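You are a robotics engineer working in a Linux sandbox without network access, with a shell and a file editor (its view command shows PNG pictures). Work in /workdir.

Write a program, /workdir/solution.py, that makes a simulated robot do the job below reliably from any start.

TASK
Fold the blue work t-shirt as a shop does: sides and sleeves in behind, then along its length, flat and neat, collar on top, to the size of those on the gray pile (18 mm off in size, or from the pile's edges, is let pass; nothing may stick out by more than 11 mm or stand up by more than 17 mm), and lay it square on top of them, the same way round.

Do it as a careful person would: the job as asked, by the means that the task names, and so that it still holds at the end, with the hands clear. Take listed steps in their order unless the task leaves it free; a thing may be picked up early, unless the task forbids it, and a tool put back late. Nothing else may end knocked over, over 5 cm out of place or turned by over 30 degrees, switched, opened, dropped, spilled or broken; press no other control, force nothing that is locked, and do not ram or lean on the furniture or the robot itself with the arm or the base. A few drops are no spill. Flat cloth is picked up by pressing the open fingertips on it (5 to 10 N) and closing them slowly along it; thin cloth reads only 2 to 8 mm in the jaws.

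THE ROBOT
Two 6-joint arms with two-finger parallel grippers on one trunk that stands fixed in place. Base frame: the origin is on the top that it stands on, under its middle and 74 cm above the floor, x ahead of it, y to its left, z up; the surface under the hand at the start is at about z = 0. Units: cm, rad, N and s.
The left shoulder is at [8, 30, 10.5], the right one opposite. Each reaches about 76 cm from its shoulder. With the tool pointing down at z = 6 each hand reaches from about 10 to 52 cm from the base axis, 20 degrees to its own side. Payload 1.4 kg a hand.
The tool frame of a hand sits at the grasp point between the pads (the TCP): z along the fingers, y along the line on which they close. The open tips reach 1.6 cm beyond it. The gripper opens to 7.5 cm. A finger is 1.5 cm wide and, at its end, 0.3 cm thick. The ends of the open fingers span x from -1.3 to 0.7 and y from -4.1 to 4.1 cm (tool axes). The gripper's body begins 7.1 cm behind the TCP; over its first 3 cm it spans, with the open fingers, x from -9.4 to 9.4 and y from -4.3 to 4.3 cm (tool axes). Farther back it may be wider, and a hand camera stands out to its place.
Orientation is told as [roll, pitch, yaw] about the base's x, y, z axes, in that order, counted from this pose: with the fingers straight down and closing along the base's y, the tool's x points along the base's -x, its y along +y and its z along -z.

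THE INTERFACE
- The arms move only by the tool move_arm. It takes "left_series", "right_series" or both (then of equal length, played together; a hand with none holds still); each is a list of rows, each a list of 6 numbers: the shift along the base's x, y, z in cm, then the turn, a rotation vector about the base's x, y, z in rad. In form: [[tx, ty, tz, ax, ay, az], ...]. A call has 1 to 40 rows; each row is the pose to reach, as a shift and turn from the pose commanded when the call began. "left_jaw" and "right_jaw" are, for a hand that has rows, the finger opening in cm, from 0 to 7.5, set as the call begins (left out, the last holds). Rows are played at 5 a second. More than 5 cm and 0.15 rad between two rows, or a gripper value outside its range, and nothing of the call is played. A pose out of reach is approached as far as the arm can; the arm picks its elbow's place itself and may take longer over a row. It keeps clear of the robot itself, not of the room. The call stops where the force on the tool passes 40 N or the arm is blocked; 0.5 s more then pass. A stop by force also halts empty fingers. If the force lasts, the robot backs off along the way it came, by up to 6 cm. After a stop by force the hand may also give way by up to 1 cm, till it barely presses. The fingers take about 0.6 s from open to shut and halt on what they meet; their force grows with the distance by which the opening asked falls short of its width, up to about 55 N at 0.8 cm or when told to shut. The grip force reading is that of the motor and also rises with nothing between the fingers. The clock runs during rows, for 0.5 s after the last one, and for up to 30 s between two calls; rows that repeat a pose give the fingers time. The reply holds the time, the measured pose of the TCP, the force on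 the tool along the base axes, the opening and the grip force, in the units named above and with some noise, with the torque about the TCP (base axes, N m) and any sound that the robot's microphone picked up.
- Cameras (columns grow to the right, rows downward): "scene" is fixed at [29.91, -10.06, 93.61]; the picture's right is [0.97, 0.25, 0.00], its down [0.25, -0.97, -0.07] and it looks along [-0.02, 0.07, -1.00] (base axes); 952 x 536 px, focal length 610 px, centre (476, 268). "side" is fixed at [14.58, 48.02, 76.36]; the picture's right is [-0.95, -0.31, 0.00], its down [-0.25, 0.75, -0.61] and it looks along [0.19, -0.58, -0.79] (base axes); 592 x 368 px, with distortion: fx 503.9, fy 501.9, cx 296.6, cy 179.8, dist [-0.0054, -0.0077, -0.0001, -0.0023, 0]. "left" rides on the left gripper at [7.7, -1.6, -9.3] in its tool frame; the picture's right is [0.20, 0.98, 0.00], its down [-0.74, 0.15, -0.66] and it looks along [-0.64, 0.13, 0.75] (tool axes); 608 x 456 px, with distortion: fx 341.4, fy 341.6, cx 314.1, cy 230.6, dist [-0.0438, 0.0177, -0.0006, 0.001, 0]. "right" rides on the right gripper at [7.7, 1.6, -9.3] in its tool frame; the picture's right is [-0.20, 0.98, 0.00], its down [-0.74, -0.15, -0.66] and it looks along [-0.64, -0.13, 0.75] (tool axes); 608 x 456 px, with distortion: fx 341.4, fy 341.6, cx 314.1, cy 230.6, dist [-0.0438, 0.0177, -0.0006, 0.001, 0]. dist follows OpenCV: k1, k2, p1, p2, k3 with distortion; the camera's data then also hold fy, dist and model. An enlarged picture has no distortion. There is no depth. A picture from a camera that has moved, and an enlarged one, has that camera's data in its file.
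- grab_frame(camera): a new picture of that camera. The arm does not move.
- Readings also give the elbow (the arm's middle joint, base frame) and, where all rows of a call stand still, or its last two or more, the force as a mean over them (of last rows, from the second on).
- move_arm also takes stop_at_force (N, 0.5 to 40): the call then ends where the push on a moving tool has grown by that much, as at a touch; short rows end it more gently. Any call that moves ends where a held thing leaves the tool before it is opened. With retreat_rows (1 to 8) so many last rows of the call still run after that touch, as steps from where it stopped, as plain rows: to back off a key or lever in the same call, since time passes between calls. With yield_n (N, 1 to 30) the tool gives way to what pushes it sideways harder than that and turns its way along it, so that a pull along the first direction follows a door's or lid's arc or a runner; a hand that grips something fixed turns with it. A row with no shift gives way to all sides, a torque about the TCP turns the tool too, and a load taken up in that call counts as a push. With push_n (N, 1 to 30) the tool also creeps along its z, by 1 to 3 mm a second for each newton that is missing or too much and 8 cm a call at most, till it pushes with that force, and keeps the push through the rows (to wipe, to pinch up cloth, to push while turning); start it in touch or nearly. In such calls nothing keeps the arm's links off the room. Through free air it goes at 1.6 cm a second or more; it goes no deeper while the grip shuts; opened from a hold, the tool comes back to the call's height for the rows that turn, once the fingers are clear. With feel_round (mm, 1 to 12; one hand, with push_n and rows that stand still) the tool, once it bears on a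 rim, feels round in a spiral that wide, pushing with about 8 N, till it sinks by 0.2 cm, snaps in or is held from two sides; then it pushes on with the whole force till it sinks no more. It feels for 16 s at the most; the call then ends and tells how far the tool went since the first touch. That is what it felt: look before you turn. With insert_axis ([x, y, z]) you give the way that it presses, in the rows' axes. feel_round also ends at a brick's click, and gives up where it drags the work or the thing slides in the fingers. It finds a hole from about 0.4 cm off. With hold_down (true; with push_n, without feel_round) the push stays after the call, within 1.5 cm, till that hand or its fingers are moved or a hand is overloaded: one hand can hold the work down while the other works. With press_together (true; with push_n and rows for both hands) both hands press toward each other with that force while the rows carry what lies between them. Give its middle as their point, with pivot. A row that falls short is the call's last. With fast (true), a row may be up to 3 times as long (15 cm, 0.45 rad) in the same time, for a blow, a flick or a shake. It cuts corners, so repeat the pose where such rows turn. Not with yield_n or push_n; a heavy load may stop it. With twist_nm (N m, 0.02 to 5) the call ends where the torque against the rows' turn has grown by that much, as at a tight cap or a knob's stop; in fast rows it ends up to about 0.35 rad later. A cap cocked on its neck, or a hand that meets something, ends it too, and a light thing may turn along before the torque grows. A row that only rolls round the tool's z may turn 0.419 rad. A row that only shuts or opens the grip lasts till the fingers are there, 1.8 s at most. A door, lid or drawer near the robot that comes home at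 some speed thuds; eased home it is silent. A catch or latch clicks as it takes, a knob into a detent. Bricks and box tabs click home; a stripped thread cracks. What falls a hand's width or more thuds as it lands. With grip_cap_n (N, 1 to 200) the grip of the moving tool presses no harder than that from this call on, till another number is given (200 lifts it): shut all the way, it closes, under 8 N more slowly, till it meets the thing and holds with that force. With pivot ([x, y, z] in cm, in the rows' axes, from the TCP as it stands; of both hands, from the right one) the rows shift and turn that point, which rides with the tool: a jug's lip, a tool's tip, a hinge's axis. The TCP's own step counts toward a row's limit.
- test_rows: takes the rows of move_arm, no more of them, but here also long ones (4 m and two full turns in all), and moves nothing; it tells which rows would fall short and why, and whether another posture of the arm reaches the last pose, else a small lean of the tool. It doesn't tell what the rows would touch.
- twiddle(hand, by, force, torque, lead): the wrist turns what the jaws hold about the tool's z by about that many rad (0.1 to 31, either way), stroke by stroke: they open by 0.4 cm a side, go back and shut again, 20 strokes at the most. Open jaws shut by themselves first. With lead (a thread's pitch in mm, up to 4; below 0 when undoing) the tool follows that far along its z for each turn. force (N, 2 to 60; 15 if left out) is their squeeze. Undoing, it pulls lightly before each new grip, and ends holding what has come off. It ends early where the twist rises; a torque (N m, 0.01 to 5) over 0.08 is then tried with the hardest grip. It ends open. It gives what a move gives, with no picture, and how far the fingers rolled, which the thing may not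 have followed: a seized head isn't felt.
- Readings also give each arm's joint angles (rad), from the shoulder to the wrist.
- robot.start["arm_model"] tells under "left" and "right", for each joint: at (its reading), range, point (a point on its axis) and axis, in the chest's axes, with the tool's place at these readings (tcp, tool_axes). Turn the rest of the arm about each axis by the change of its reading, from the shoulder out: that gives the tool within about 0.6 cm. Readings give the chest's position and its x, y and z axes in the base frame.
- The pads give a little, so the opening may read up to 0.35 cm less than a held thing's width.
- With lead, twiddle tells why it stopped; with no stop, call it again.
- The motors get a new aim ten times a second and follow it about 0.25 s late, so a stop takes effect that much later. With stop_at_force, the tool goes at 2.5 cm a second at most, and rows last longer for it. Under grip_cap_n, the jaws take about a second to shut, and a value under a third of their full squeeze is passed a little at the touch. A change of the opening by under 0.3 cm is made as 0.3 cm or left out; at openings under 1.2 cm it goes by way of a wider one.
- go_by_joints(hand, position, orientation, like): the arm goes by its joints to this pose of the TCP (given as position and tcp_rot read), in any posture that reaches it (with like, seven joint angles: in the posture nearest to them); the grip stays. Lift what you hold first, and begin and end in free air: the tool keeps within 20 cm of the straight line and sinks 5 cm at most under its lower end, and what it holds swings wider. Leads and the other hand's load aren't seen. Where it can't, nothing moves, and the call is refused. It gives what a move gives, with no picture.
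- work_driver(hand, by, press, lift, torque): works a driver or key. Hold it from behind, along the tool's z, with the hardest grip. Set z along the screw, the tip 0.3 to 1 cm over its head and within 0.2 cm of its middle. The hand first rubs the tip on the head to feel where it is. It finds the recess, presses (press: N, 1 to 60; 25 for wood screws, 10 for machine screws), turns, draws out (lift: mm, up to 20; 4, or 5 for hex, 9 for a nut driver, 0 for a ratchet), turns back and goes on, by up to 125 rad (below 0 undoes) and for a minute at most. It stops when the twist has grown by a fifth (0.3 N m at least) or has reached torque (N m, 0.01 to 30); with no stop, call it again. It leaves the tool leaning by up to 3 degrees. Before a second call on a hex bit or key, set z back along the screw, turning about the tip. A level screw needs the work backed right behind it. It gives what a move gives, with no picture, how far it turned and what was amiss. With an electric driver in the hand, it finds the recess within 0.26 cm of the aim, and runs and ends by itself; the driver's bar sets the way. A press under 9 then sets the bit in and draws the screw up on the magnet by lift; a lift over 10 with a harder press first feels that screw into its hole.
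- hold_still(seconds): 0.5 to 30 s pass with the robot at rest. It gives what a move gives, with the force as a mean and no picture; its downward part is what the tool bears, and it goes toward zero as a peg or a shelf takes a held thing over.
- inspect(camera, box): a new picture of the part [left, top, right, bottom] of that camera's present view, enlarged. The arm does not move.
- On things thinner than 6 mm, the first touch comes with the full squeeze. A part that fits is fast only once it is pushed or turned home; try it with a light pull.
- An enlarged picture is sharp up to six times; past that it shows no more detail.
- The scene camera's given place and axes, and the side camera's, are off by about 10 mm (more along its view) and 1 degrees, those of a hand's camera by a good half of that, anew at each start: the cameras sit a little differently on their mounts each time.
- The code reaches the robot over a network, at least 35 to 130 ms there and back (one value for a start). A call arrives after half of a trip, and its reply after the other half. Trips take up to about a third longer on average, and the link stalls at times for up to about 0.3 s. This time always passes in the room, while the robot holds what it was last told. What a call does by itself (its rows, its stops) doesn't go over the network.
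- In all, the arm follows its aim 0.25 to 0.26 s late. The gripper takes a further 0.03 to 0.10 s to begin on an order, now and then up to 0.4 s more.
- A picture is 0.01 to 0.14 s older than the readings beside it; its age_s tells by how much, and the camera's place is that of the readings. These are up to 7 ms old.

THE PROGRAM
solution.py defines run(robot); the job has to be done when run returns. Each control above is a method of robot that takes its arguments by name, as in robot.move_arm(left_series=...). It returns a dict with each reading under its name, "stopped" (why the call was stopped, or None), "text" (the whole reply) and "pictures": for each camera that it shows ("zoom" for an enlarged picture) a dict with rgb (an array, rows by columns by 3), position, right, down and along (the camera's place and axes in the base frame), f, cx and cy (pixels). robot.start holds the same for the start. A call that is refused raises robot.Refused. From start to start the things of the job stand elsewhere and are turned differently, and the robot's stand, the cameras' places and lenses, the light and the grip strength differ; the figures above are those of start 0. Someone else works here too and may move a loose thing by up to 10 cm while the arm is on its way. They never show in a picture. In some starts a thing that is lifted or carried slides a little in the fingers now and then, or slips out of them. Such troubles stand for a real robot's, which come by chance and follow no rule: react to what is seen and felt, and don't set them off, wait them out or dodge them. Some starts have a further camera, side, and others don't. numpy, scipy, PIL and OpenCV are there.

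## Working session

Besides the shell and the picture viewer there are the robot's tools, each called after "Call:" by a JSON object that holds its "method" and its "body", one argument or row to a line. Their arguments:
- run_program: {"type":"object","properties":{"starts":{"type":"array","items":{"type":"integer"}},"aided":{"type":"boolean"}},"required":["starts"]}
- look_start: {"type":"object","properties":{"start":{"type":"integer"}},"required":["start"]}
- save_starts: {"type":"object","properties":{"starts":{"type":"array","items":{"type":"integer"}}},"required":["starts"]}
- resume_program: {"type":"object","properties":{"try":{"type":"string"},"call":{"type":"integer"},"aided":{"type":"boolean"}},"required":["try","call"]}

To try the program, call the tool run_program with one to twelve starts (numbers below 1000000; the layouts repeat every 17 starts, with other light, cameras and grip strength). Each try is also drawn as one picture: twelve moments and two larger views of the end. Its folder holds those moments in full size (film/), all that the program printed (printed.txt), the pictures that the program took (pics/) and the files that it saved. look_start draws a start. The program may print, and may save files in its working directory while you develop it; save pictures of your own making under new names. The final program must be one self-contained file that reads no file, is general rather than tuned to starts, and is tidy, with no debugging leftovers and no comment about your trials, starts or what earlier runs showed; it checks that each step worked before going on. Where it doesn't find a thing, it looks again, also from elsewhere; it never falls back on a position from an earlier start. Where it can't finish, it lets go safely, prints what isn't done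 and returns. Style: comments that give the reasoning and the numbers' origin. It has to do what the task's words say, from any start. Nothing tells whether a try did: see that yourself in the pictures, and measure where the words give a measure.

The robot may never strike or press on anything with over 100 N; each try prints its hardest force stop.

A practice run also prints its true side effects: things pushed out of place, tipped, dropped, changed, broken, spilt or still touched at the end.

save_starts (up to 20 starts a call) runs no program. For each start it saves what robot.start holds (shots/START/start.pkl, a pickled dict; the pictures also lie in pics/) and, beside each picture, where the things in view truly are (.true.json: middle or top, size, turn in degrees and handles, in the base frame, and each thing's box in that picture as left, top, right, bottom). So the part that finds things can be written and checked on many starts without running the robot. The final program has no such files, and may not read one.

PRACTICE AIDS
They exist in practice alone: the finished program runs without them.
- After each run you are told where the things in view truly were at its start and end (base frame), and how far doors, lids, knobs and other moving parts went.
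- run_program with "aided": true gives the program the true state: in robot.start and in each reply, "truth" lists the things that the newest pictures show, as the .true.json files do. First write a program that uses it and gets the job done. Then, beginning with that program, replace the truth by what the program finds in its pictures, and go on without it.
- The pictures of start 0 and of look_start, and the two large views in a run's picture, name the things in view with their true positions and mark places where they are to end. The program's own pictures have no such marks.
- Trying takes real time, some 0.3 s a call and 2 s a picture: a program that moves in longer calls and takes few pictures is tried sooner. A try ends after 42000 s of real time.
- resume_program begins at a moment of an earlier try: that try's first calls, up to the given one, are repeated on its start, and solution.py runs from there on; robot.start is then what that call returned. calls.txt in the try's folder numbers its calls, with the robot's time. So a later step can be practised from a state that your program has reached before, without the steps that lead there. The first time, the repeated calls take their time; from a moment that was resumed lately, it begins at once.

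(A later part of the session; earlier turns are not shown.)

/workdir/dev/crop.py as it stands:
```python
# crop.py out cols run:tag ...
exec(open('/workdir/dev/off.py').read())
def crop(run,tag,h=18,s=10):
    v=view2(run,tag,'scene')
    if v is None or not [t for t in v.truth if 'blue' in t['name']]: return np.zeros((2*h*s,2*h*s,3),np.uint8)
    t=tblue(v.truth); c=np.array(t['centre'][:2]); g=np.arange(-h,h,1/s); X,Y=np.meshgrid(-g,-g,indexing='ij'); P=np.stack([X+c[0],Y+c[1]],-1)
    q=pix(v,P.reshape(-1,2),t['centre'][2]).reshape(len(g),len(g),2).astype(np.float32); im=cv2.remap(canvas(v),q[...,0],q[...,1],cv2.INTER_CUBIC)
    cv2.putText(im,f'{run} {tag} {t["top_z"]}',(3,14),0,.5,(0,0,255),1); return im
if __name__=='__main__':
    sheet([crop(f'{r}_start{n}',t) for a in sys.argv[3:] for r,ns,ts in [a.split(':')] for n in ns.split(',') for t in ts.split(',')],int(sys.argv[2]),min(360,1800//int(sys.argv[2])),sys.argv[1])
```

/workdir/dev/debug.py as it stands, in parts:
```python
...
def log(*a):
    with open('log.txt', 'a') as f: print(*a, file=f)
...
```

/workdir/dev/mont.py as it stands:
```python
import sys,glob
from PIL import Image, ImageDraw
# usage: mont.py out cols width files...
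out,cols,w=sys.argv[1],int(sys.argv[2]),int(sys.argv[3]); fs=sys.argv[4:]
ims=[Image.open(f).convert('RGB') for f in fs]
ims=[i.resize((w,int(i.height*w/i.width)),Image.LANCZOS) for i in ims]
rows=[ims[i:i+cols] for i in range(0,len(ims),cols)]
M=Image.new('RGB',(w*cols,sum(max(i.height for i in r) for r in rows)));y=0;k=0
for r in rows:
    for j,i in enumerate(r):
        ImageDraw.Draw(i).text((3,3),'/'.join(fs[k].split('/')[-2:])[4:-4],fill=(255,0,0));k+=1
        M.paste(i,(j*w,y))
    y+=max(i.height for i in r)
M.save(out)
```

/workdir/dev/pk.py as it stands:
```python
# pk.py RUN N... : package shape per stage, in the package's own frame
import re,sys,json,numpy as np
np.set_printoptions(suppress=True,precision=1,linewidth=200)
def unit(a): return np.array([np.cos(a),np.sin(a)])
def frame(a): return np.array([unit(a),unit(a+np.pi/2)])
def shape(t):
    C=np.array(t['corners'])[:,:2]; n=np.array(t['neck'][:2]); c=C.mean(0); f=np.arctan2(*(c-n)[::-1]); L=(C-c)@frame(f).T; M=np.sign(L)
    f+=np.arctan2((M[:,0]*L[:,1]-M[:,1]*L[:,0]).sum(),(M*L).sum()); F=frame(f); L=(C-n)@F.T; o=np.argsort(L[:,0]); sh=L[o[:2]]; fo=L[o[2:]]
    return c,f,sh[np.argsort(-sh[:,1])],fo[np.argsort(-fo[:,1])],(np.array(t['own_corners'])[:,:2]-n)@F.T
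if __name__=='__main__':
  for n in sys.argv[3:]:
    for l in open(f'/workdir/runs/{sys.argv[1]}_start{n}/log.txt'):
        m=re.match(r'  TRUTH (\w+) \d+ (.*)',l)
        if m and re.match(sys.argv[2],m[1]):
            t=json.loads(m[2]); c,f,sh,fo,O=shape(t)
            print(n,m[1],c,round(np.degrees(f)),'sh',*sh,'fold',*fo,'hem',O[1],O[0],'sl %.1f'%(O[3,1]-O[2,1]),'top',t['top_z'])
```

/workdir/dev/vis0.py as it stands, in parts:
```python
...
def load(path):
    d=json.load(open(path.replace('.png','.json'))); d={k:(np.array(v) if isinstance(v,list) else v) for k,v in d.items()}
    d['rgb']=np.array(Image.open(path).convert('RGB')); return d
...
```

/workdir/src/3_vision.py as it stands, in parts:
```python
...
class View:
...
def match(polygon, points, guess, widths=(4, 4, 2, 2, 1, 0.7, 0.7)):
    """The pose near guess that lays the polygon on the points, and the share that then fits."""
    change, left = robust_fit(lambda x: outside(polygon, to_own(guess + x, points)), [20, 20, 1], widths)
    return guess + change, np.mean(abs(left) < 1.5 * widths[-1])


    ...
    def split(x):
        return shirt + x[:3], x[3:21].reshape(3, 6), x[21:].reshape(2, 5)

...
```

```bash
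cd /workdir; python3 dev/mont.py /tmp/m.png 4 450 runs/026_start{10,8,0}/d0{3,4,5,7}_left.jpg; ls runs/026_start*/e03_side.jpg; ls runs/026_start10/film
```

```text
runs/026_start0/e03_side.jpg
runs/026_start1/e03_side.jpg
runs/026_start10/e03_side.jpg
runs/026_start14/e03_side.jpg
runs/026_start15/e03_side.jpg
runs/026_start3/e03_side.jpg
runs/026_start4/e03_side.jpg
runs/026_start6/e03_side.jpg
runs/026_start7/e03_side.jpg
runs/026_start8/e03_side.jpg
runs/026_start9/e03_side.jpg
00_0s.png
01_18s.png
02_38s.png
03_66s.png
04_90s.png
05_103s.png
06_131s.png
07_143s.png
08_168s.png
09_191s.png
10_201s.png
11_214s.png
```

View /tmp/m.png

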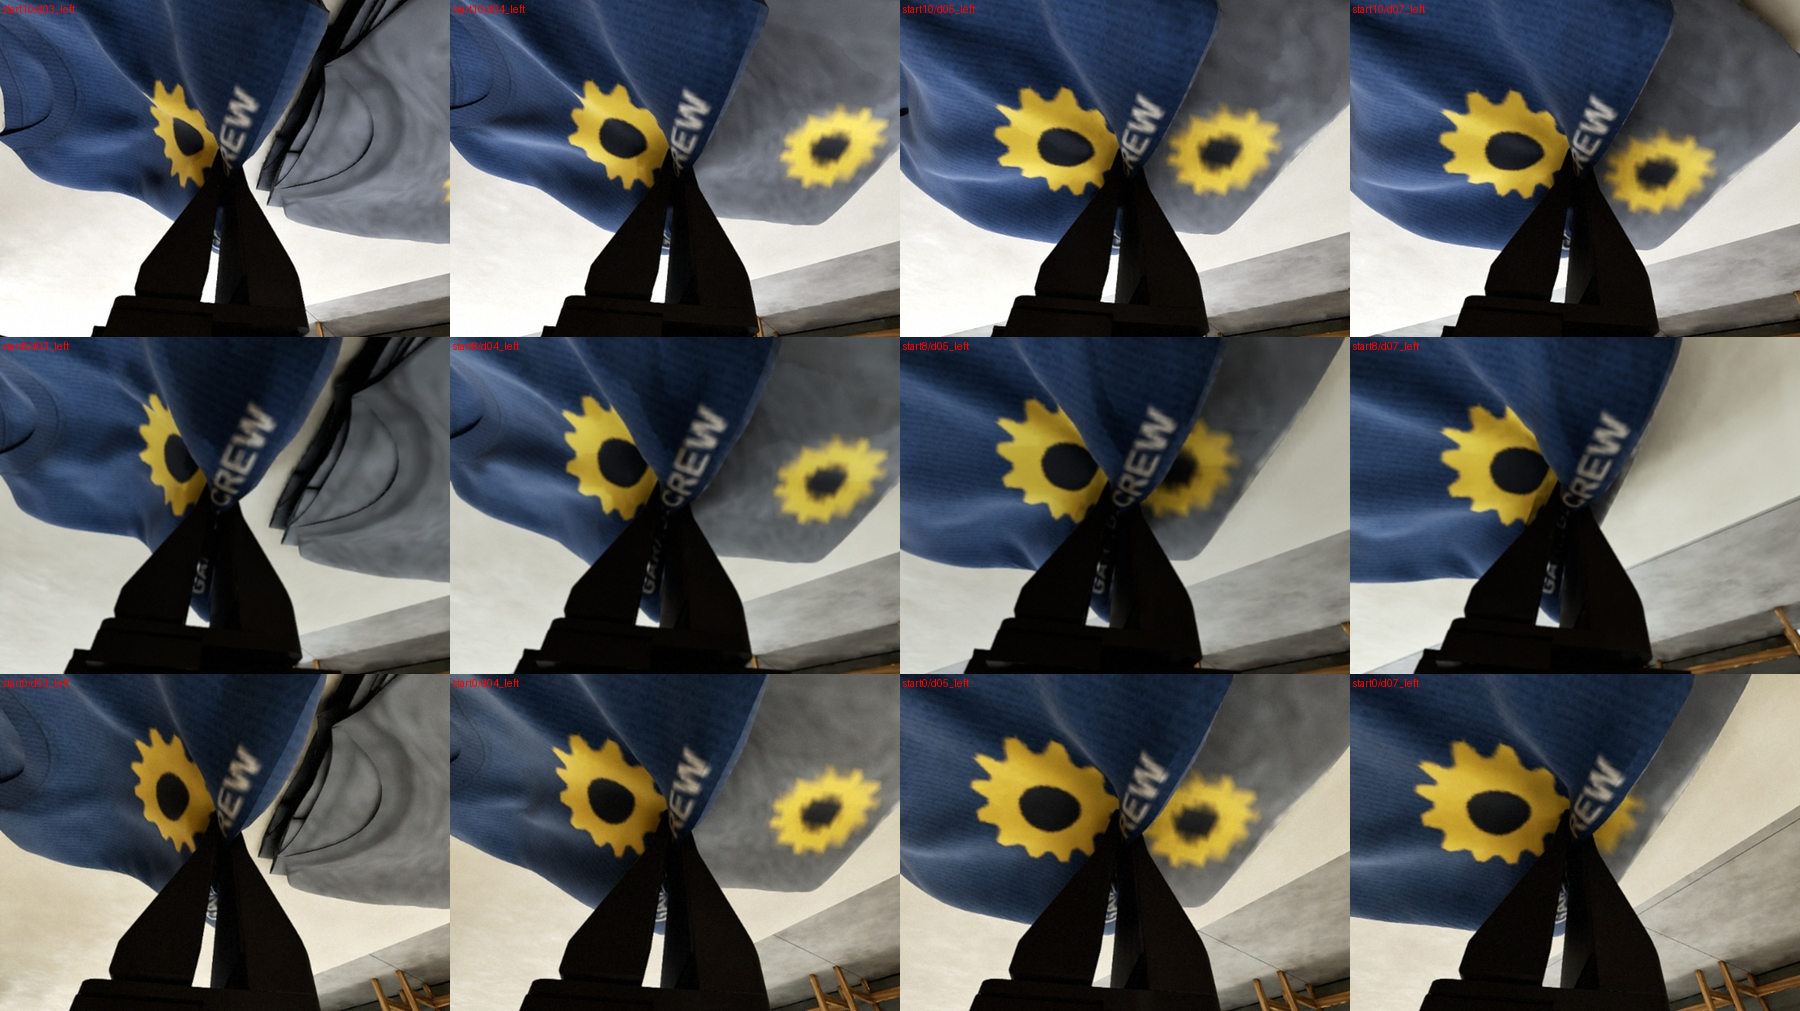

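```bash
cd /workdir; cat > dev/drag.py <<'E'
# pile displacement during the draw against hand place (pile axes)
import re,sys,glob,numpy as np
for d in sys.argv[1:]:
  for f in sorted(glob.glob(f'/workdir/runs/{d}_start*/log.txt')):
    p0=None;hand=None;out=[];p=None;st=''
    for l in open(f):
        m=re.match(r'\[\d+\] (\w) (\w+)',l)
        if m: st,who=m[1],m[2]
        m=re.match(r'\s+left \[\s*([-\d.]+)\s+([-\d.]+)\s+([-\d.]+)\s*\]',l)
        if m:
            hand=np.array([float(x) for x in m.groups()])
            if st=='d' and who=='carry':
                if p0 is None: p0=p
                a=np.radians(p0[2]); F=np.array([[np.cos(a),np.sin(a)],[-np.sin(a),np.cos(a)]]); h=F@(hand[:2]-p0[:2]); out.append([h[0],h[1],hand[2],*(F@(p[:2]-p0[:2])),p[2]-p0[2]])
        m=re.match(r'  PILE (\w+) \[([-\d.]+), ([-\d.]+), [23]\.\d\] ([-\d.]+)',l)
        if m:
            p=np.array([float(x) for x in m.groups()[1:]])
            if out and m[1][0]=='d': out[-1][3:]=[*(F@(p[:2]-p0[:2])),p[2]-p0[2]]
    print(f.split('/')[-2],' | '.join('%.0f,%.0f,z%.0f: %.1f %.0f°'%(o[0],o[1],o[2],o[3],o[5]) for o in out))
E
python3 dev/drag.py 019 020 021 022 023 024 026
```

```text
020_start0 -8,-5,z8: 0.0 0° | -4,1,z8: 0.0 0° | -0,4,z7: 0.0 0° | 3,8,z6: 0.0 0° | 9,10,z6: 0.0 0° | 9,10,z6: 0.0 0°
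020_start1 -5,-4,z11: 0.0 0° | -3,1,z11: 0.0 0° | 1,4,z8: 0.0 0° | 5,7,z7: 0.0 0° | 8,10,z7: 0.0 0° | 8,11,z6: 0.0 0°
020_start10 
020_start12 
020_start14 -7,-6,z11: 0.0 0° | -5,-1,z11: 0.0 0° | -3,4,z8: 0.0 0° | 3,7,z7: 0.0 0° | 9,8,z7: 0.0 0° | 9,7,z6: 0.0 0°
020_start2 -6,-4,z8: 0.0 0° | -1,1,z8: 0.0 0° | 3,4,z7: 0.0 0° | 7,6,z7: 0.0 0° | 10,9,z6: 0.0 0° | 11,9,z6: 0.0 0°
020_start4 
020_start5 -3,-6,z9: 0.0 0° | 1,-1,z8: 0.0 0° | 4,3,z7: 0.0 0° | 7,6,z7: 0.0 0° | 7,11,z6: 0.0 0° | 7,11,z6: 0.0 0° | 7,12,z6: 0.0 0°
020_start6 -10,-9,z11: 0.0 0° | -8,-2,z11: 0.0 0° | -3,3,z9: 0.0 0° | 2,6,z7: 0.0 0° | 9,7,z6: 0.0 0°
020_start7 -7,-4,z8: 0.0 0° | -3,0,z8: 0.0 0° | 2,4,z7: 0.0 0° | 5,6,z7: 0.0 0° | 9,8,z6: 0.0 0° | 10,8,z6: 0.0 0°
020_start8 -5,-4,z11: 0.0 0° | -1,-0,z11: 0.0 0° | 3,4,z9: 0.0 0° | 7,7,z8: 0.0 0° | 10,9,z7: 0.0 0° | 10,10,z7: 0.0 0°
020_start9 -5,-5,z8: 0.0 0° | -4,1,z8: 0.0 0° | -3,6,z7: 0.0 0° | 0,9,z7: 0.0 0° | 10,9,z7: 0.0 0° | 11,8,z6: 0.0 0° | 11,8,z7: 0.0 0°
021_start2 -21,-38,z24: 0.0 0° | -15,-0,z26: 0.0 0° | -0,-0,z14: 0.0 0° | 10,-0,z6: 0.0 0°
022_start2 -13,-37,z16: 0.0 0° | -10,2,z18: 0.0 0° | -0,2,z14: 0.0 0° | 10,0,z6: 0.0 0°
023_start2 -21,-38,z28: 0.0 0° | -14,-0,z27: 0.0 0° | -0,-0,z14: 0.0 0° | 10,-0,z6: 0.0 0°
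024_start0 -5,-32,z27: 0.0 0° | -17,0,z28: 0.0 0° | -15,-0,z19: 0.0 0° | 10,0,z7: 0.0 0°
024_start1 -19,-26,z27: 0.0 0° | -17,-0,z28: 0.0 0° | -15,0,z19: 0.0 0° | 9,0,z7: 0.0 0°
024_start10 10,-30,z27: 0.0 0° | -16,1,z28: 0.0 0° | -14,1,z19: 0.0 0° | 11,0,z7: 0.0 0°
024_start14 -5,-34,z27: 0.0 0° | -16,-0,z28: 0.0 0° | -14,-1,z19: 0.0 0° | 10,-0,z7: 0.0 0°
024_start15 -9,-33,z27: 0.0 0° | -15,0,z28: 0.0 0° | -13,-0,z20: 0.0 0° | 12,0,z7: 0.0 0°
024_start3 -0,-32,z27: 0.0 0° | -14,-1,z28: 0.0 0° | -13,-1,z19: 0.0 0° | 10,-0,z7: 0.0 0°
024_start4 -8,-33,z27: 0.0 0° | -16,0,z28: 0.0 0° | -14,-0,z19: 0.0 0° | 11,1,z7: 0.0 0°
024_start5 -12,-29,z27: 0.0 0° | -13,0,z28: 0.0 0° | -12,1,z19: 0.0 0° | 11,0,z7: 0.0 0°
024_start6 8,-30,z27: 0.0 0° | -10,-0,z28: 0.0 0° | -8,-1,z19: 0.0 0° | 11,-1,z7: 0.0 0°
024_start7 -19,-26,z27: 0.0 0° | -15,1,z28: 0.0 0° | -13,1,z19: 0.0 0° | 12,2,z7: 0.0 0°
024_start8 -23,-24,z27: 0.0 0° | -17,1,z28: 0.0 0° | -14,1,z19: 0.0 0° | 11,1,z6: 0.0 0°
024_start9 -1,-31,z27: 0.0 0° | -14,-1,z28: 0.0 0° | -12,-1,z19: 0.0 0° | 11,-1,z7: 0.0 0°
026_start0 -17,1,z8: 0.0 0° | -6,1,z9: 0.0 0° | 3,1,z7: 2.2 -4° | 7,1,z6: 3.2 -5° | 8,0,z6: 3.2 -5°
026_start1 -18,1,z7: 0.0 0° | -5,1,z7: 0.1 -1° | 3,1,z7: 0.6 -2° | 7,-0,z6: 1.0 -3° | 10,-1,z6: 2.3 -7°
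026_start10 -17,-0,z8: 0.0 0° | -6,-1,z8: 1.0 -1° | 3,-1,z7: 3.7 -3° | 7,-0,z6: 7.5 -7° | 9,-0,z6: 9.0 -8°
026_start14 -18,0,z8: 0.0 0° | -6,0,z8: 0.0 0° | 3,0,z7: 1.3 -2° | 6,0,z6: 1.3 -2° | 8,0,z6: 1.3 -2°
026_start15 -18,-0,z8: 0.0 0° | -7,-0,z8: 0.0 0° | 2,-1,z7: 0.5 0° | 5,-0,z6: 0.5 0° | 8,-0,z6: 0.5 0°
026_start3 -17,0,z8: 0.0 0° | -5,0,z8: 0.0 0° | 3,0,z7: 1.2 -1° | 6,0,z7: 1.2 -1° | 8,0,z6: 1.2 -1°
026_start4 -19,0,z8: 0.0 0° | -7,1,z8: 0.0 0° | 1,1,z7: 0.1 0° | 5,0,z6: 0.1 0° | 8,-0,z6: 0.1 0°
026_start5 
026_start6 -18,0,z9: 0.0 0° | -6,0,z9: 0.0 0° | 4,-0,z7: 1.5 -5° | 7,-1,z6: 3.0 -8° | 9,-1,z6: 3.7 -10°
026_start7 -18,0,z8: 0.0 0° | -6,0,z8: 0.0 0° | 3,-0,z7: 1.1 -1° | 6,-0,z6: 2.2 -2° | 8,0,z6: 2.2 -2°
026_start8 -18,-0,z7: 0.0 0° | -5,-0,z8: 0.0 0° | 3,-0,z7: 0.0 0° | 6,-0,z6: 0.0 0° | 8,-0,z6: 0.0 0°
026_start9 -17,0,z8: 0.0 0° | -5,0,z8: 0.7 -1° | 3,0,z7: 1.8 -1° | 6,0,z6: 1.8 -1° | 8,0,z6: 1.9 -1°
```

View /workdir/runs/026_start10/film.png

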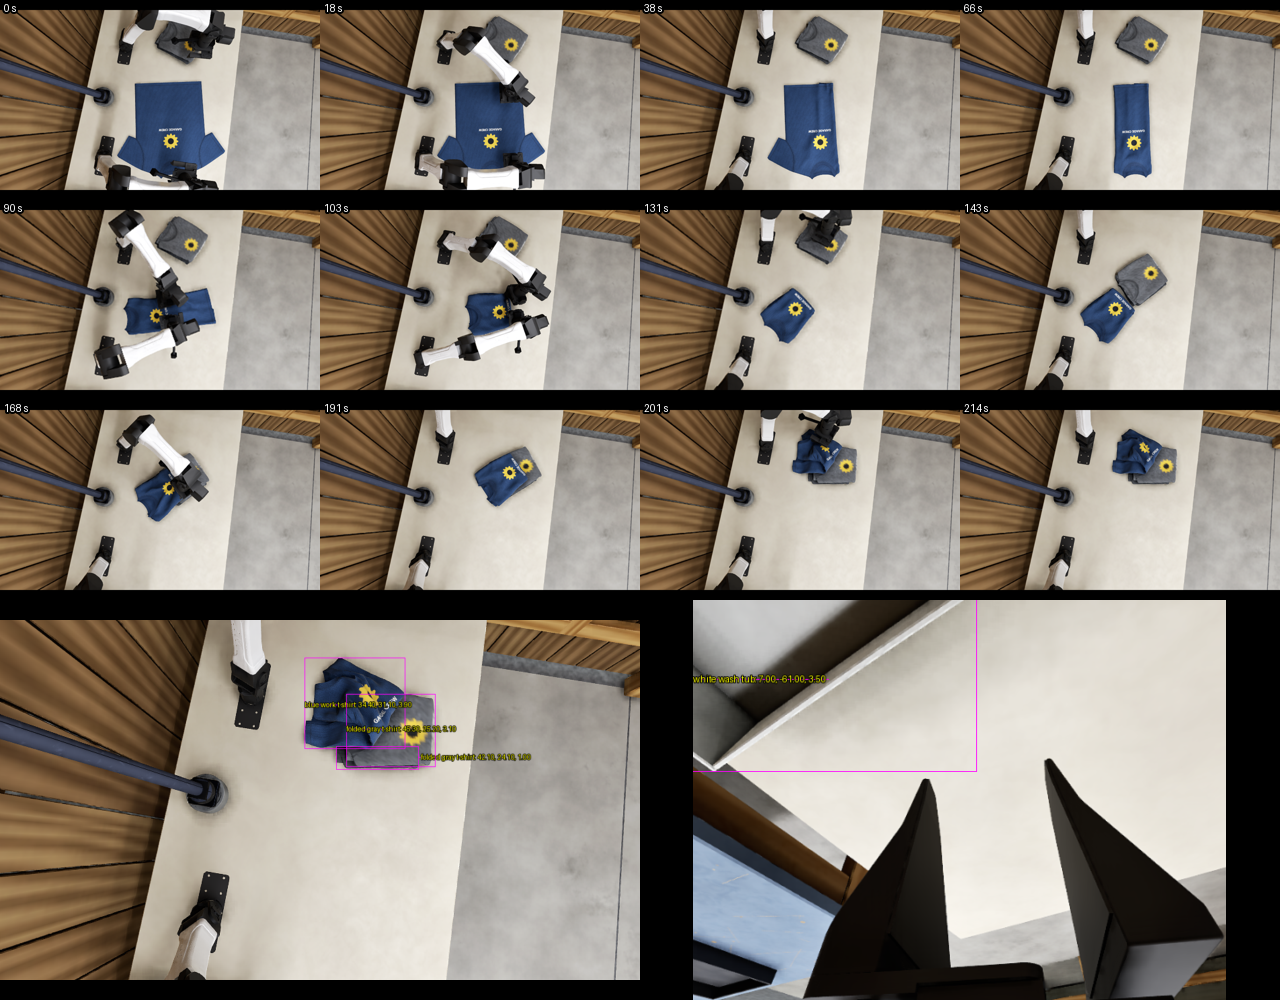

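```bash
cd /workdir; cat > dev/drag.py <<'E'
# pile displacement during the draw against hand place (pile axes)
import re,sys,glob,json,numpy as np
for d in sys.argv[1:]:
  for run in sorted(glob.glob(f'/workdir/runs/{d}_start*')):
    p0=None;out=[]
    for f in sorted(glob.glob(run+'/d[0-9][0-9]_scene.json'))+sorted(glob.glob(run+'/e[0-9][0-9]_scene.json'))[-1:]:
        j=json.load(open(f)); t=[t for t in j.get('truth') or [] if 'gray' in t['name'] and t['centre'][2]>2]
        if not t or 'read' not in j: continue
        p=np.r_[t[0]['centre'][:2],t[0]['yaw']-90]
        if p0 is None: p0=p
        a=np.radians(p0[2]); F=np.array([[np.cos(a),np.sin(a)],[-np.sin(a),np.cos(a)]]); hand=np.array(j['read']['left_position']); h=F@(hand[:2]-p0[:2])
        if j['read']['left_gripper_width']<1.5 or '/e' in f: out.append('%.0f,%.0f,z%.0f: %.1f,%.1f %.0f°'%(*h,hand[2]-1.7,*(F@(p[:2]-p0[:2])),p[2]-p0[2]))
    print(run.split('/')[-1],' | '.join(out[1:]))
E
python3 dev/drag.py 020 021 022 023 024
```

```text
020_start0 -8,-5,z8: 0.0,0.0 0° | -3,1,z8: 0.0,0.0 0° | -0,4,z7: 0.0,0.0 0° | 3,8,z6: 0.0,0.0 0° | 9,10,z6: 0.0,0.0 0° | 9,10,z6: 0.0,0.0 0° | -30,14,z14: 0.0,0.0 0°
020_start1 -5,-4,z11: 0.0,0.0 0° | -2,1,z11: 0.0,0.0 0° | 1,4,z8: 0.0,0.0 0° | 5,7,z7: 0.0,0.0 0° | 8,10,z7: 0.0,0.0 0° | 8,11,z6: 0.0,0.0 0° | -20,23,z14: 0.0,0.0 0°
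020_start10 
020_start12 
020_start14 -7,-6,z11: 0.0,0.0 0° | -5,-1,z11: 0.0,0.0 0° | -3,4,z8: 0.0,0.0 0° | 3,7,z7: 0.0,0.0 0° | 9,8,z7: 0.0,0.0 0° | 9,7,z6: 0.0,0.0 0° | -33,8,z14: 0.0,0.0 0°
020_start2 -6,-4,z8: 0.0,0.0 0° | -1,1,z8: 0.0,0.0 0° | 3,4,z7: 0.0,0.0 0° | 6,7,z7: 0.0,0.0 0° | 9,10,z6: 0.0,0.0 0° | 11,9,z6: 0.0,0.0 0° | -29,23,z14: 0.0,0.0 0°
020_start4 
020_start5 -3,-6,z9: 0.0,0.0 0° | 1,-1,z8: 0.0,0.0 0° | 4,3,z7: 0.0,0.0 0° | 7,6,z7: 0.0,0.0 0° | 7,11,z6: 0.0,0.0 0° | 7,11,z6: 0.0,0.0 0° | 7,12,z6: 0.0,0.0 0° | -20,23,z14: 0.0,0.0 0°
020_start6 -10,-9,z11: 0.0,0.0 0° | -8,-2,z11: 0.0,0.0 0° | -3,3,z9: 0.0,0.0 0° | 2,6,z7: 0.0,0.0 0° | 9,7,z6: 0.0,0.0 0° | -32,25,z14: 0.0,0.0 0°
020_start7 -7,-4,z8: 0.0,0.0 0° | -3,1,z8: 0.0,0.0 0° | 2,4,z7: 0.0,0.0 0° | 5,6,z7: 0.0,0.0 0° | 9,8,z6: 0.0,0.0 0° | 9,8,z6: 0.0,0.0 0° | -21,24,z14: 0.0,0.0 0°
020_start8 -5,-4,z11: 0.0,0.0 0° | -1,-0,z11: 0.0,0.0 0° | 3,3,z9: 0.0,0.0 0° | 7,7,z8: 0.0,0.0 0° | 10,9,z7: 0.0,0.0 0° | 10,9,z7: 0.0,0.0 0° | -17,27,z14: 0.0,0.0 0°
020_start9 -5,-5,z8: 0.0,0.0 0° | -3,1,z8: 0.0,0.0 0° | -3,6,z7: 0.0,0.0 0° | 0,9,z7: 0.0,0.0 0° | 10,9,z7: 0.0,0.0 0° | 11,8,z6: 0.0,0.0 0° | 11,8,z7: 0.0,0.0 0° | -24,14,z14: 0.0,0.0 0°
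021_start2 -16,0,z26: 0.0,0.0 0° | -0,0,z14: 0.0,0.0 0° | 10,0,z6: 0.0,0.0 0° | -10,0,z26: 0.0,0.0 0°
022_start2 -14,-37,z16: 0.0,0.0 0° | -10,2,z18: 0.0,0.0 0° | -1,2,z14: 0.0,0.0 0° | 10,0,z6: 0.0,0.0 0° | -10,0,z25: 0.0,0.0 0°
023_start2 -15,0,z27: 0.0,0.0 0° | -0,0,z14: 0.0,0.0 0° | 9,0,z6: 0.0,0.0 0° | -10,0,z25: 0.0,0.0 0°
024_start0 -17,0,z27: 0.0,0.0 0° | -15,-0,z19: 0.0,0.0 0° | 10,0,z7: 0.0,0.0 0° | -30,14,z14: 0.0,0.0 0°
024_start1 -18,-1,z27: 0.0,0.0 0° | -16,0,z19: 0.0,0.0 0° | 9,0,z7: 0.0,0.0 0° | -20,23,z14: 0.0,0.0 0°
024_start10 -16,0,z27: 0.0,0.0 0° | -14,0,z19: 0.0,0.0 0° | 11,-0,z7: 0.0,0.0 0° | -25,9,z14: 0.0,0.0 0°
024_start14 -17,-0,z27: 0.0,0.0 0° | -15,-1,z19: 0.0,0.0 0° | 10,0,z7: 0.0,0.0 0° | -33,8,z14: 0.0,0.0 0°
024_start15 -17,0,z27: 0.0,0.0 0° | -14,-0,z19: 0.0,0.0 0° | 12,0,z6: 0.0,0.0 0° | -31,11,z14: 0.1,0.0 0°
024_start3 -15,0,z27: 0.0,0.0 0° | -13,0,z19: 0.0,0.0 0° | 10,0,z7: 0.0,0.0 0° | -33,25,z14: 0.0,-0.1 0°
024_start4 -17,0,z27: 0.0,0.0 0° | -15,-0,z19: 0.0,0.0 0° | 10,1,z7: 0.0,0.0 0° | -31,15,z14: 0.0,0.0 0°
024_start5 -14,-0,z27: 0.0,0.0 0° | -12,1,z19: 0.0,0.0 0° | 11,0,z7: 0.0,0.0 0° | -20,23,z14: 0.0,0.0 0°
024_start6 -11,-0,z27: 0.0,0.0 0° | -9,-0,z19: 0.0,0.0 0° | 11,-0,z7: 0.0,0.0 0° | -32,25,z14: 0.0,0.0 0°
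024_start7 -16,1,z28: 0.0,0.0 0° | -13,1,z19: 0.0,0.0 0° | 12,2,z7: 0.0,0.0 0° | -21,24,z14: 0.0,0.0 0°
024_start8 -18,0,z28: 0.0,0.0 0° | -15,1,z19: 0.0,0.0 0° | 10,1,z6: 0.0,0.0 0° | -17,26,z14: 0.0,0.0 0°
024_start9 -15,-1,z27: 0.0,0.0 0° | -12,-1,z19: 0.0,0.0 0° | 11,-1,z7: 0.0,0.0 0° | -24,14,z14: 0.0,0.0 0°
```

```bash
cd /workdir; python3 dev/pk.py 026 'p01|d01|e03|z01' 0 1 3 4 5 6 7 8 9 10 14 15; grep -h "^strip" runs/026_start{0,1,3,4,5,6,7,8,9,10,14,15}/log.txt
```

```text
0 p01 [36.  -2.2] 15 sh [ 1.2 11.4] [  1.4 -11.3] fold [22.7  8.6] [22.7 -8.7] hem [4.  7.4] [ 0.7 -6.5] sl 6.3 top 3.8
0 d01 [20.3 12.5] 27 sh [ 1.1 11.4] [  1.5 -11.2] fold [22.6  8.7] [22.5 -8.9] hem [3.9 7.3] [ 0.5 -6.4] sl 6.4 top 3.9
0 e03 [44.3 26.6] 21 sh [-0.1 10.6] [ -1. -11.] fold [22.   8.8] [22.1 -8.4] hem [1.2 8.7] [-1.4 -7. ] sl 6.5 top 7.4
0 z01 [42.5 36.4] -15 sh [-0.2 10.6] [ -0.9 -11.1] fold [22.   8.7] [22.1 -8.6] hem [1.2 8.8] [-1.3 -7.1] sl 6.4 top 7.5
1 p01 [34.9 -1.3] 11 sh [ 1.6 10.8] [  1.5 -11.2] fold [21.5  8.6] [22.5 -9.9] hem [-1.8  5.5] [ 1.8 -6. ] sl 7.9 top 4.6
1 d01 [25.7 17.4] 36 sh [ 1.7 10.8] [  1.6 -11.1] fold [21.8  8.6] [22.9 -9.9] hem [-1.6  5.4] [ 1.6 -6.2] sl 8.1 top 4.6
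1 e03 [47.2 35.3] 36 sh [-1.9  6.4] [ -0.9 -14.7] fold [21.1  4.5] [ 20.9 -13.6] hem [-2.3  3.7] [-1.3 -6.1] sl 7.5 top 7.4
1 z01 [44.2 39.4] 16 sh [-1.8  6.3] [ -0.9 -14.8] fold [21.2  4.3] [ 20.9 -13.6] hem [-2.2  3.6] [-1.3 -6.3] sl 7.3 top 7.4
3 p01 [35.3 -6.7] 10 sh [ 1.4 11.1] [  1.  -11.1] fold [21.5  8.3] [23.2 -9.5] hem [1.7 3.9] [ 3.5 -4.8] sl 8.1 top 4.1
3 d01 [21.2 -7.1] 34 sh [ 1.6 11. ] [  1.2 -11. ] fold [21.8  8.2] [23.5 -9.6] hem [1.8 4. ] [ 3.6 -4.9] sl 8.2 top 4.1
3 e03 [43.3  9.9] 31 sh [ 1.5 11. ] [  1.4 -11.4] fold [22.5  7.8] [23.5 -9.1] hem [0.6 2.8] [ 1.8 -4.8] sl 8.2 top 7.1
3 z01 [43.  24.9] -13 sh [ 1.5 10.8] [  1.2 -11.3] fold [22.4  7.8] [23.6 -9.1] hem [0.5 2.7] [ 1.8 -5.2] sl 8.0 top 7.0
4 p01 [34.6 -2.2] 11 sh [ 0.8 10.3] [  1.3 -12.4] fold [22.7  8.2] [ 22.  -10.1] hem [-0.   3.7] [ 1.1 -3.7] sl 5.1 top 3.9
4 d01 [21.3 13.4] 28 sh [ 0.9 10.3] [  1.4 -12.2] fold [22.7  8.1] [ 22.2 -10. ] hem [-0.   3.6] [ 1.3 -3.8] sl 4.9 top 3.8
4 e03 [45.5 28.5] 20 sh [ 1.2 10.1] [  1.2 -12.3] fold [22.5  8.3] [ 22.4 -10.4] hem [-0.7  2.7] [ 0.3 -3.4] sl 5.5 top 7.2
4 z01 [44.8 35.1] -8 sh [1.3 9.7] [  1.3 -12.6] fold [22.4  8. ] [ 22.4 -10.9] hem [-0.5  2.3] [ 0.4 -4.1] sl 5.4 top 7.3
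5 p01 [36.4 -1.2] 12 sh [ 1.5 10.7] [  1.2 -12.2] fold [22.2  8.2] [22.6 -9.8] hem [0.3 3.1] [ 1.5 -6.8] sl 6.1 top 4.0
5 d01 [21.6 13.5] 36 sh [ 1.5 10.7] [  1.5 -12.1] fold [22.3  8.4] [ 22.4 -10. ] hem [0.4 3.1] [ 1.7 -6.7] sl 6.1 top 3.9
5 z01 [21.6 13.5] 36 sh [ 1.5 10.7] [  1.5 -12.1] fold [22.3  8.4] [ 22.4 -10. ] hem [0.4 3.1] [ 1.7 -6.7] sl 6.1 top 3.9
6 p01 [ 36.1 -10.2] 19 sh [ 1.4 11.3] [  2. -12.] fold [23.6  8. ] [22.9 -8.6] hem [2.  5.8] [ 0.5 -9.5] sl 7.9 top 3.7
6 d01 [ 14.9 -11.2] 46 sh [-0.2 11.3] [  0.2 -11.3] fold [21.7  8.6] [21.1 -8.5] hem [0.6 6. ] [-1.3 -9.1] sl 8.0 top 3.6
6 e03 [36.5  6. ] 29 sh [-0.7 11.2] [ -1.5 -10.1] fold [21.9  9.3] [21.8 -7.3] hem [-0.   4.8] [-1.5 -8.4] sl 8.0 top 7.5
6 z01 [36.2 20.3] -19 sh [-0.6 11. ] [ -1.4 -11.5] fold [21.7  8.6] [21.5 -8.1] hem [-0.4  3.8] [-1.3 -9.6] sl 7.8 top 7.9
7 p01 [35.  -2.2] 14 sh [0.7 9.5] [  1.2 -10.4] fold [22.6  8.4] [21.9 -9.1] hem [3.3 5.3] [ 0.6 -4.2] sl 8.1 top 3.9
7 d01 [24.9 16.6] 39 sh [1.1 9.4] [  1.9 -11.2] fold [23.  8.] [21.9 -9.5] hem [3.5 5. ] [ 0.7 -4.2] sl 8.3 top 3.6
7 e03 [46.  35.2] 36 sh [0.6 9.5] [  0.3 -10.4] fold [22.7  8.4] [22.5 -8.8] hem [0.1 1.9] [-0.9 -3.2] sl 8.4 top 7.8
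7 z01 [43.2 39.9] 17 sh [0.7 9.5] [  0.2 -10.3] fold [22.7  8.4] [22.6 -8.7] hem [0.1 2. ] [-0.9 -3.2] sl 8.4 top 7.7
8 p01 [36.1 -2.1] 17 sh [1.  9.2] [  0.9 -10.3] fold [21.9  8.2] [22.4 -9.6] hem [2.5 5.5] [ 1.3 -4.9] sl 6.2 top 4.1
8 d01 [25.9 17.7] 44 sh [1.2 9.1] [  1.  -10.3] fold [22.2  8.2] [22.7 -9.5] hem [2.6 5.3] [ 1.4 -5. ] sl 6.3 top 4.2
8 e03 [46.5 37.4] 44 sh [ 1.1 10. ] [  1.5 -11.2] fold [23.   7.9] [22.9 -9.5] hem [0.4 5. ] [ 0.2 -4.9] sl 6.7 top 7.3
8 z01 [45.8 39.5] 37 sh [1.2 9.7] [  1.6 -12.1] fold [22.9  7.3] [ 22.9 -10.1] hem [0.5 4.6] [ 0.2 -6. ] sl 6.1 top 7.3
9 p01 [35.9 -1.8] 14 sh [ 1.2 10.3] [  1.2 -11.4] fold [22.5  8.2] [22.5 -9.5] hem [1.  4.5] [ 0.8 -9. ] sl 6.3 top 3.9
9 d01 [22.8  5.8] 42 sh [ 1.5 10.3] [  2.2 -12.9] fold [22.8  7.4] [ 22.3 -10.3] hem [1.1 4.4] [ 0.5 -9.2] sl 6.3 top 3.9
9 e03 [42.  25.2] 36 sh [ 1.4 10.9] [  0.6 -13.2] fold [22.4  7.7] [22.6 -9.3] hem [-0.1  2.6] [-0.1 -9. ] sl 6.1 top 7.5
9 z01 [38.3 40. ] -7 sh [ 1.4 11. ] [  0.6 -13. ] fold [22.5  7.9] [22.6 -9.2] hem [-0.   2.6] [-0.1 -8.9] sl 6.1 top 7.5
10 p01 [36.5 -2.1] 18 sh [ 1.  11.2] [ 1.  -9.9] fold [22.5  9.2] [22.5 -7.8] hem [1.1 7.9] [-0.6 -4.3] sl 9.2 top 4.1
10 d01 [20.6 -4.1] 48 sh [ 1.2 11.2] [  1.1 -10. ] fold [22.8  9.3] [22.7 -7.9] hem [1.3 7.9] [-0.5 -4.4] sl 9.2 top 3.9
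10 e03 [39.1 16.6] 44 sh [-0.  10.7] [ -0.8 -10.3] fold [20.9  8.7] [20.8 -7.5] hem [-1.6  6.5] [-2.3 -5. ] sl 9.3 top 7.5
10 z01 [34.8 29.2] -15 sh [-0.8 10.9] [  1.2 -16. ] fold [20.1  6.2] [ 17.9 -11.1] hem [-2.   4.6] [ -1.1 -11. ] sl 2.5 top 8.9
14 p01 [36.1 -2.2] 14 sh [ 1.4 12. ] [  1.2 -10.2] fold [22.2 10.4] [22.2 -8.3] hem [3.2 5.6] [ 0.2 -3.5] sl 6.0 top 3.8
14 d01 [22.4 14.6] 28 sh [ 1.4 12.1] [  1.3 -10. ] fold [22.3 10.5] [22.2 -8.2] hem [3.1 5.6] [ 0.1 -3.4] sl 5.9 top 3.6
14 e03 [46.7 28.5] 25 sh [ 0.9 10.8] [  0.4 -10.6] fold [22.2  8.7] [22.7 -8.5] hem [-0.1  3.4] [-1.3 -3.2] sl 7.4 top 7.3
14 z01 [45.7 38.8] -10 sh [ 0.8 11. ] [  0.4 -10.8] fold [22.   8.7] [22.6 -8.6] hem [-0.3  3.3] [-1.3 -3.4] sl 7.0 top 7.3
15 p01 [35.9 -1.1] 12 sh [ 1.3 12.2] [  1.2 -10.3] fold [21.9  9.3] [22.8 -8.1] hem [2.  4.8] [ 1.1 -3.6] sl 6.0 top 3.9
15 d01 [24.7 16. ] 32 sh [ 1.1 12.1] [  1.2 -10.1] fold [21.9  9.2] [22.7 -8. ] hem [1.8 4.7] [ 1.  -3.8] sl 5.8 top 3.8
15 e03 [48.3 32.1] 34 sh [ 1.1 12.5] [  1.7 -10.9] fold [22.8  9.2] [22.9 -8.3] hem [1.  4.2] [-0.3 -3.4] sl 6.2 top 7.2
15 z01 [47.5 40.5] 3 sh [ 1.  10.8] [  1.  -12.4] fold [22.5  7.6] [23.  -9.7] hem [0.8 2.1] [-0.2 -6. ] sl 4.5 top 7.5
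strip [34.31 -1.72  0.3 ] 47.74326425068537 [array([-0.06,  9.75]), array([-0.01, -9.75]), array([-0.06, 23.87])]
strip [33.32 -1.47  0.23] 48.54458601835531 [array([-0.05,  9.54]), array([ 0.  , -9.54]), array([-0.05, 24.27])]
strip [34.38 -7.29  0.21] 48.10523828576873 [array([-0.04,  9.24]), array([ 0.  , -9.23]), array([-0.04, 24.05])]
strip [33.11 -1.98  0.22] 48.752976386602 [array([-0.04,  9.66]), array([ 0.01, -9.66]), array([-0.03, 24.38])]
strip [34.24 -1.75  0.26] 48.62417593097388 [array([-0.04, 10.03]), array([ -0.01, -10.03]), array([-0.04, 24.31])]
strip [ 34.59 -10.66   0.29] 47.64033435885318 [array([-0.05,  9.21]), array([-0.02, -9.21]), array([-0.07, 23.82])]
strip [34.14 -1.9   0.25] 48.320848255183314 [array([-0.03,  9.37]), array([ 0.  , -9.37]), array([-0.03, 24.16])]
strip [34.91 -2.23  0.29] 48.065592069098 [array([-0.03,  9.66]), array([-0.03, -9.66]), array([-0.06, 24.03])]
strip [34.69 -1.63  0.26] 47.7700943101993 [array([-0.06,  9.61]), array([-0.02, -9.61]), array([-0.08, 23.89])]
strip [34.88 -2.34  0.31] 47.796698657876036 [array([-0.04,  9.58]), array([-0.03, -9.58]), array([-0.07, 23.9 ])]
strip [34.69 -2.47  0.3 ] 47.69838655467926 [array([-0.04,  9.75]), array([-0.03, -9.75]), array([-0.07, 23.85])]
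strip [34.41 -2.    0.22] 48.906107093872805 [array([-0.05,  9.33]), array([-0.  , -9.33]), array([-0.05, 24.45])]
```

```bash
cd /workdir; python3 dev/mont.py /tmp/m.png 3 600 runs/026_start{1,3,4,7,8,9,14,15,0}/f03_left.jpg;  timeout 200 python3 dev/crop.py /tmp/m2.png 6 026:0,1,3,4,5,6,7,8,9,10,14,15:p01,q03
```

```text
Traceback (most recent call last):
  File "/workdir/dev/mont.py", line 5, in <module>
    ims=[Image.open(f).convert('RGB') for f in fs]
         ~~~~~~~~~~^^^
FileNotFoundError: [Errno 2] No such file or directory: 'runs/026_start7/f03_left.jpg'
```

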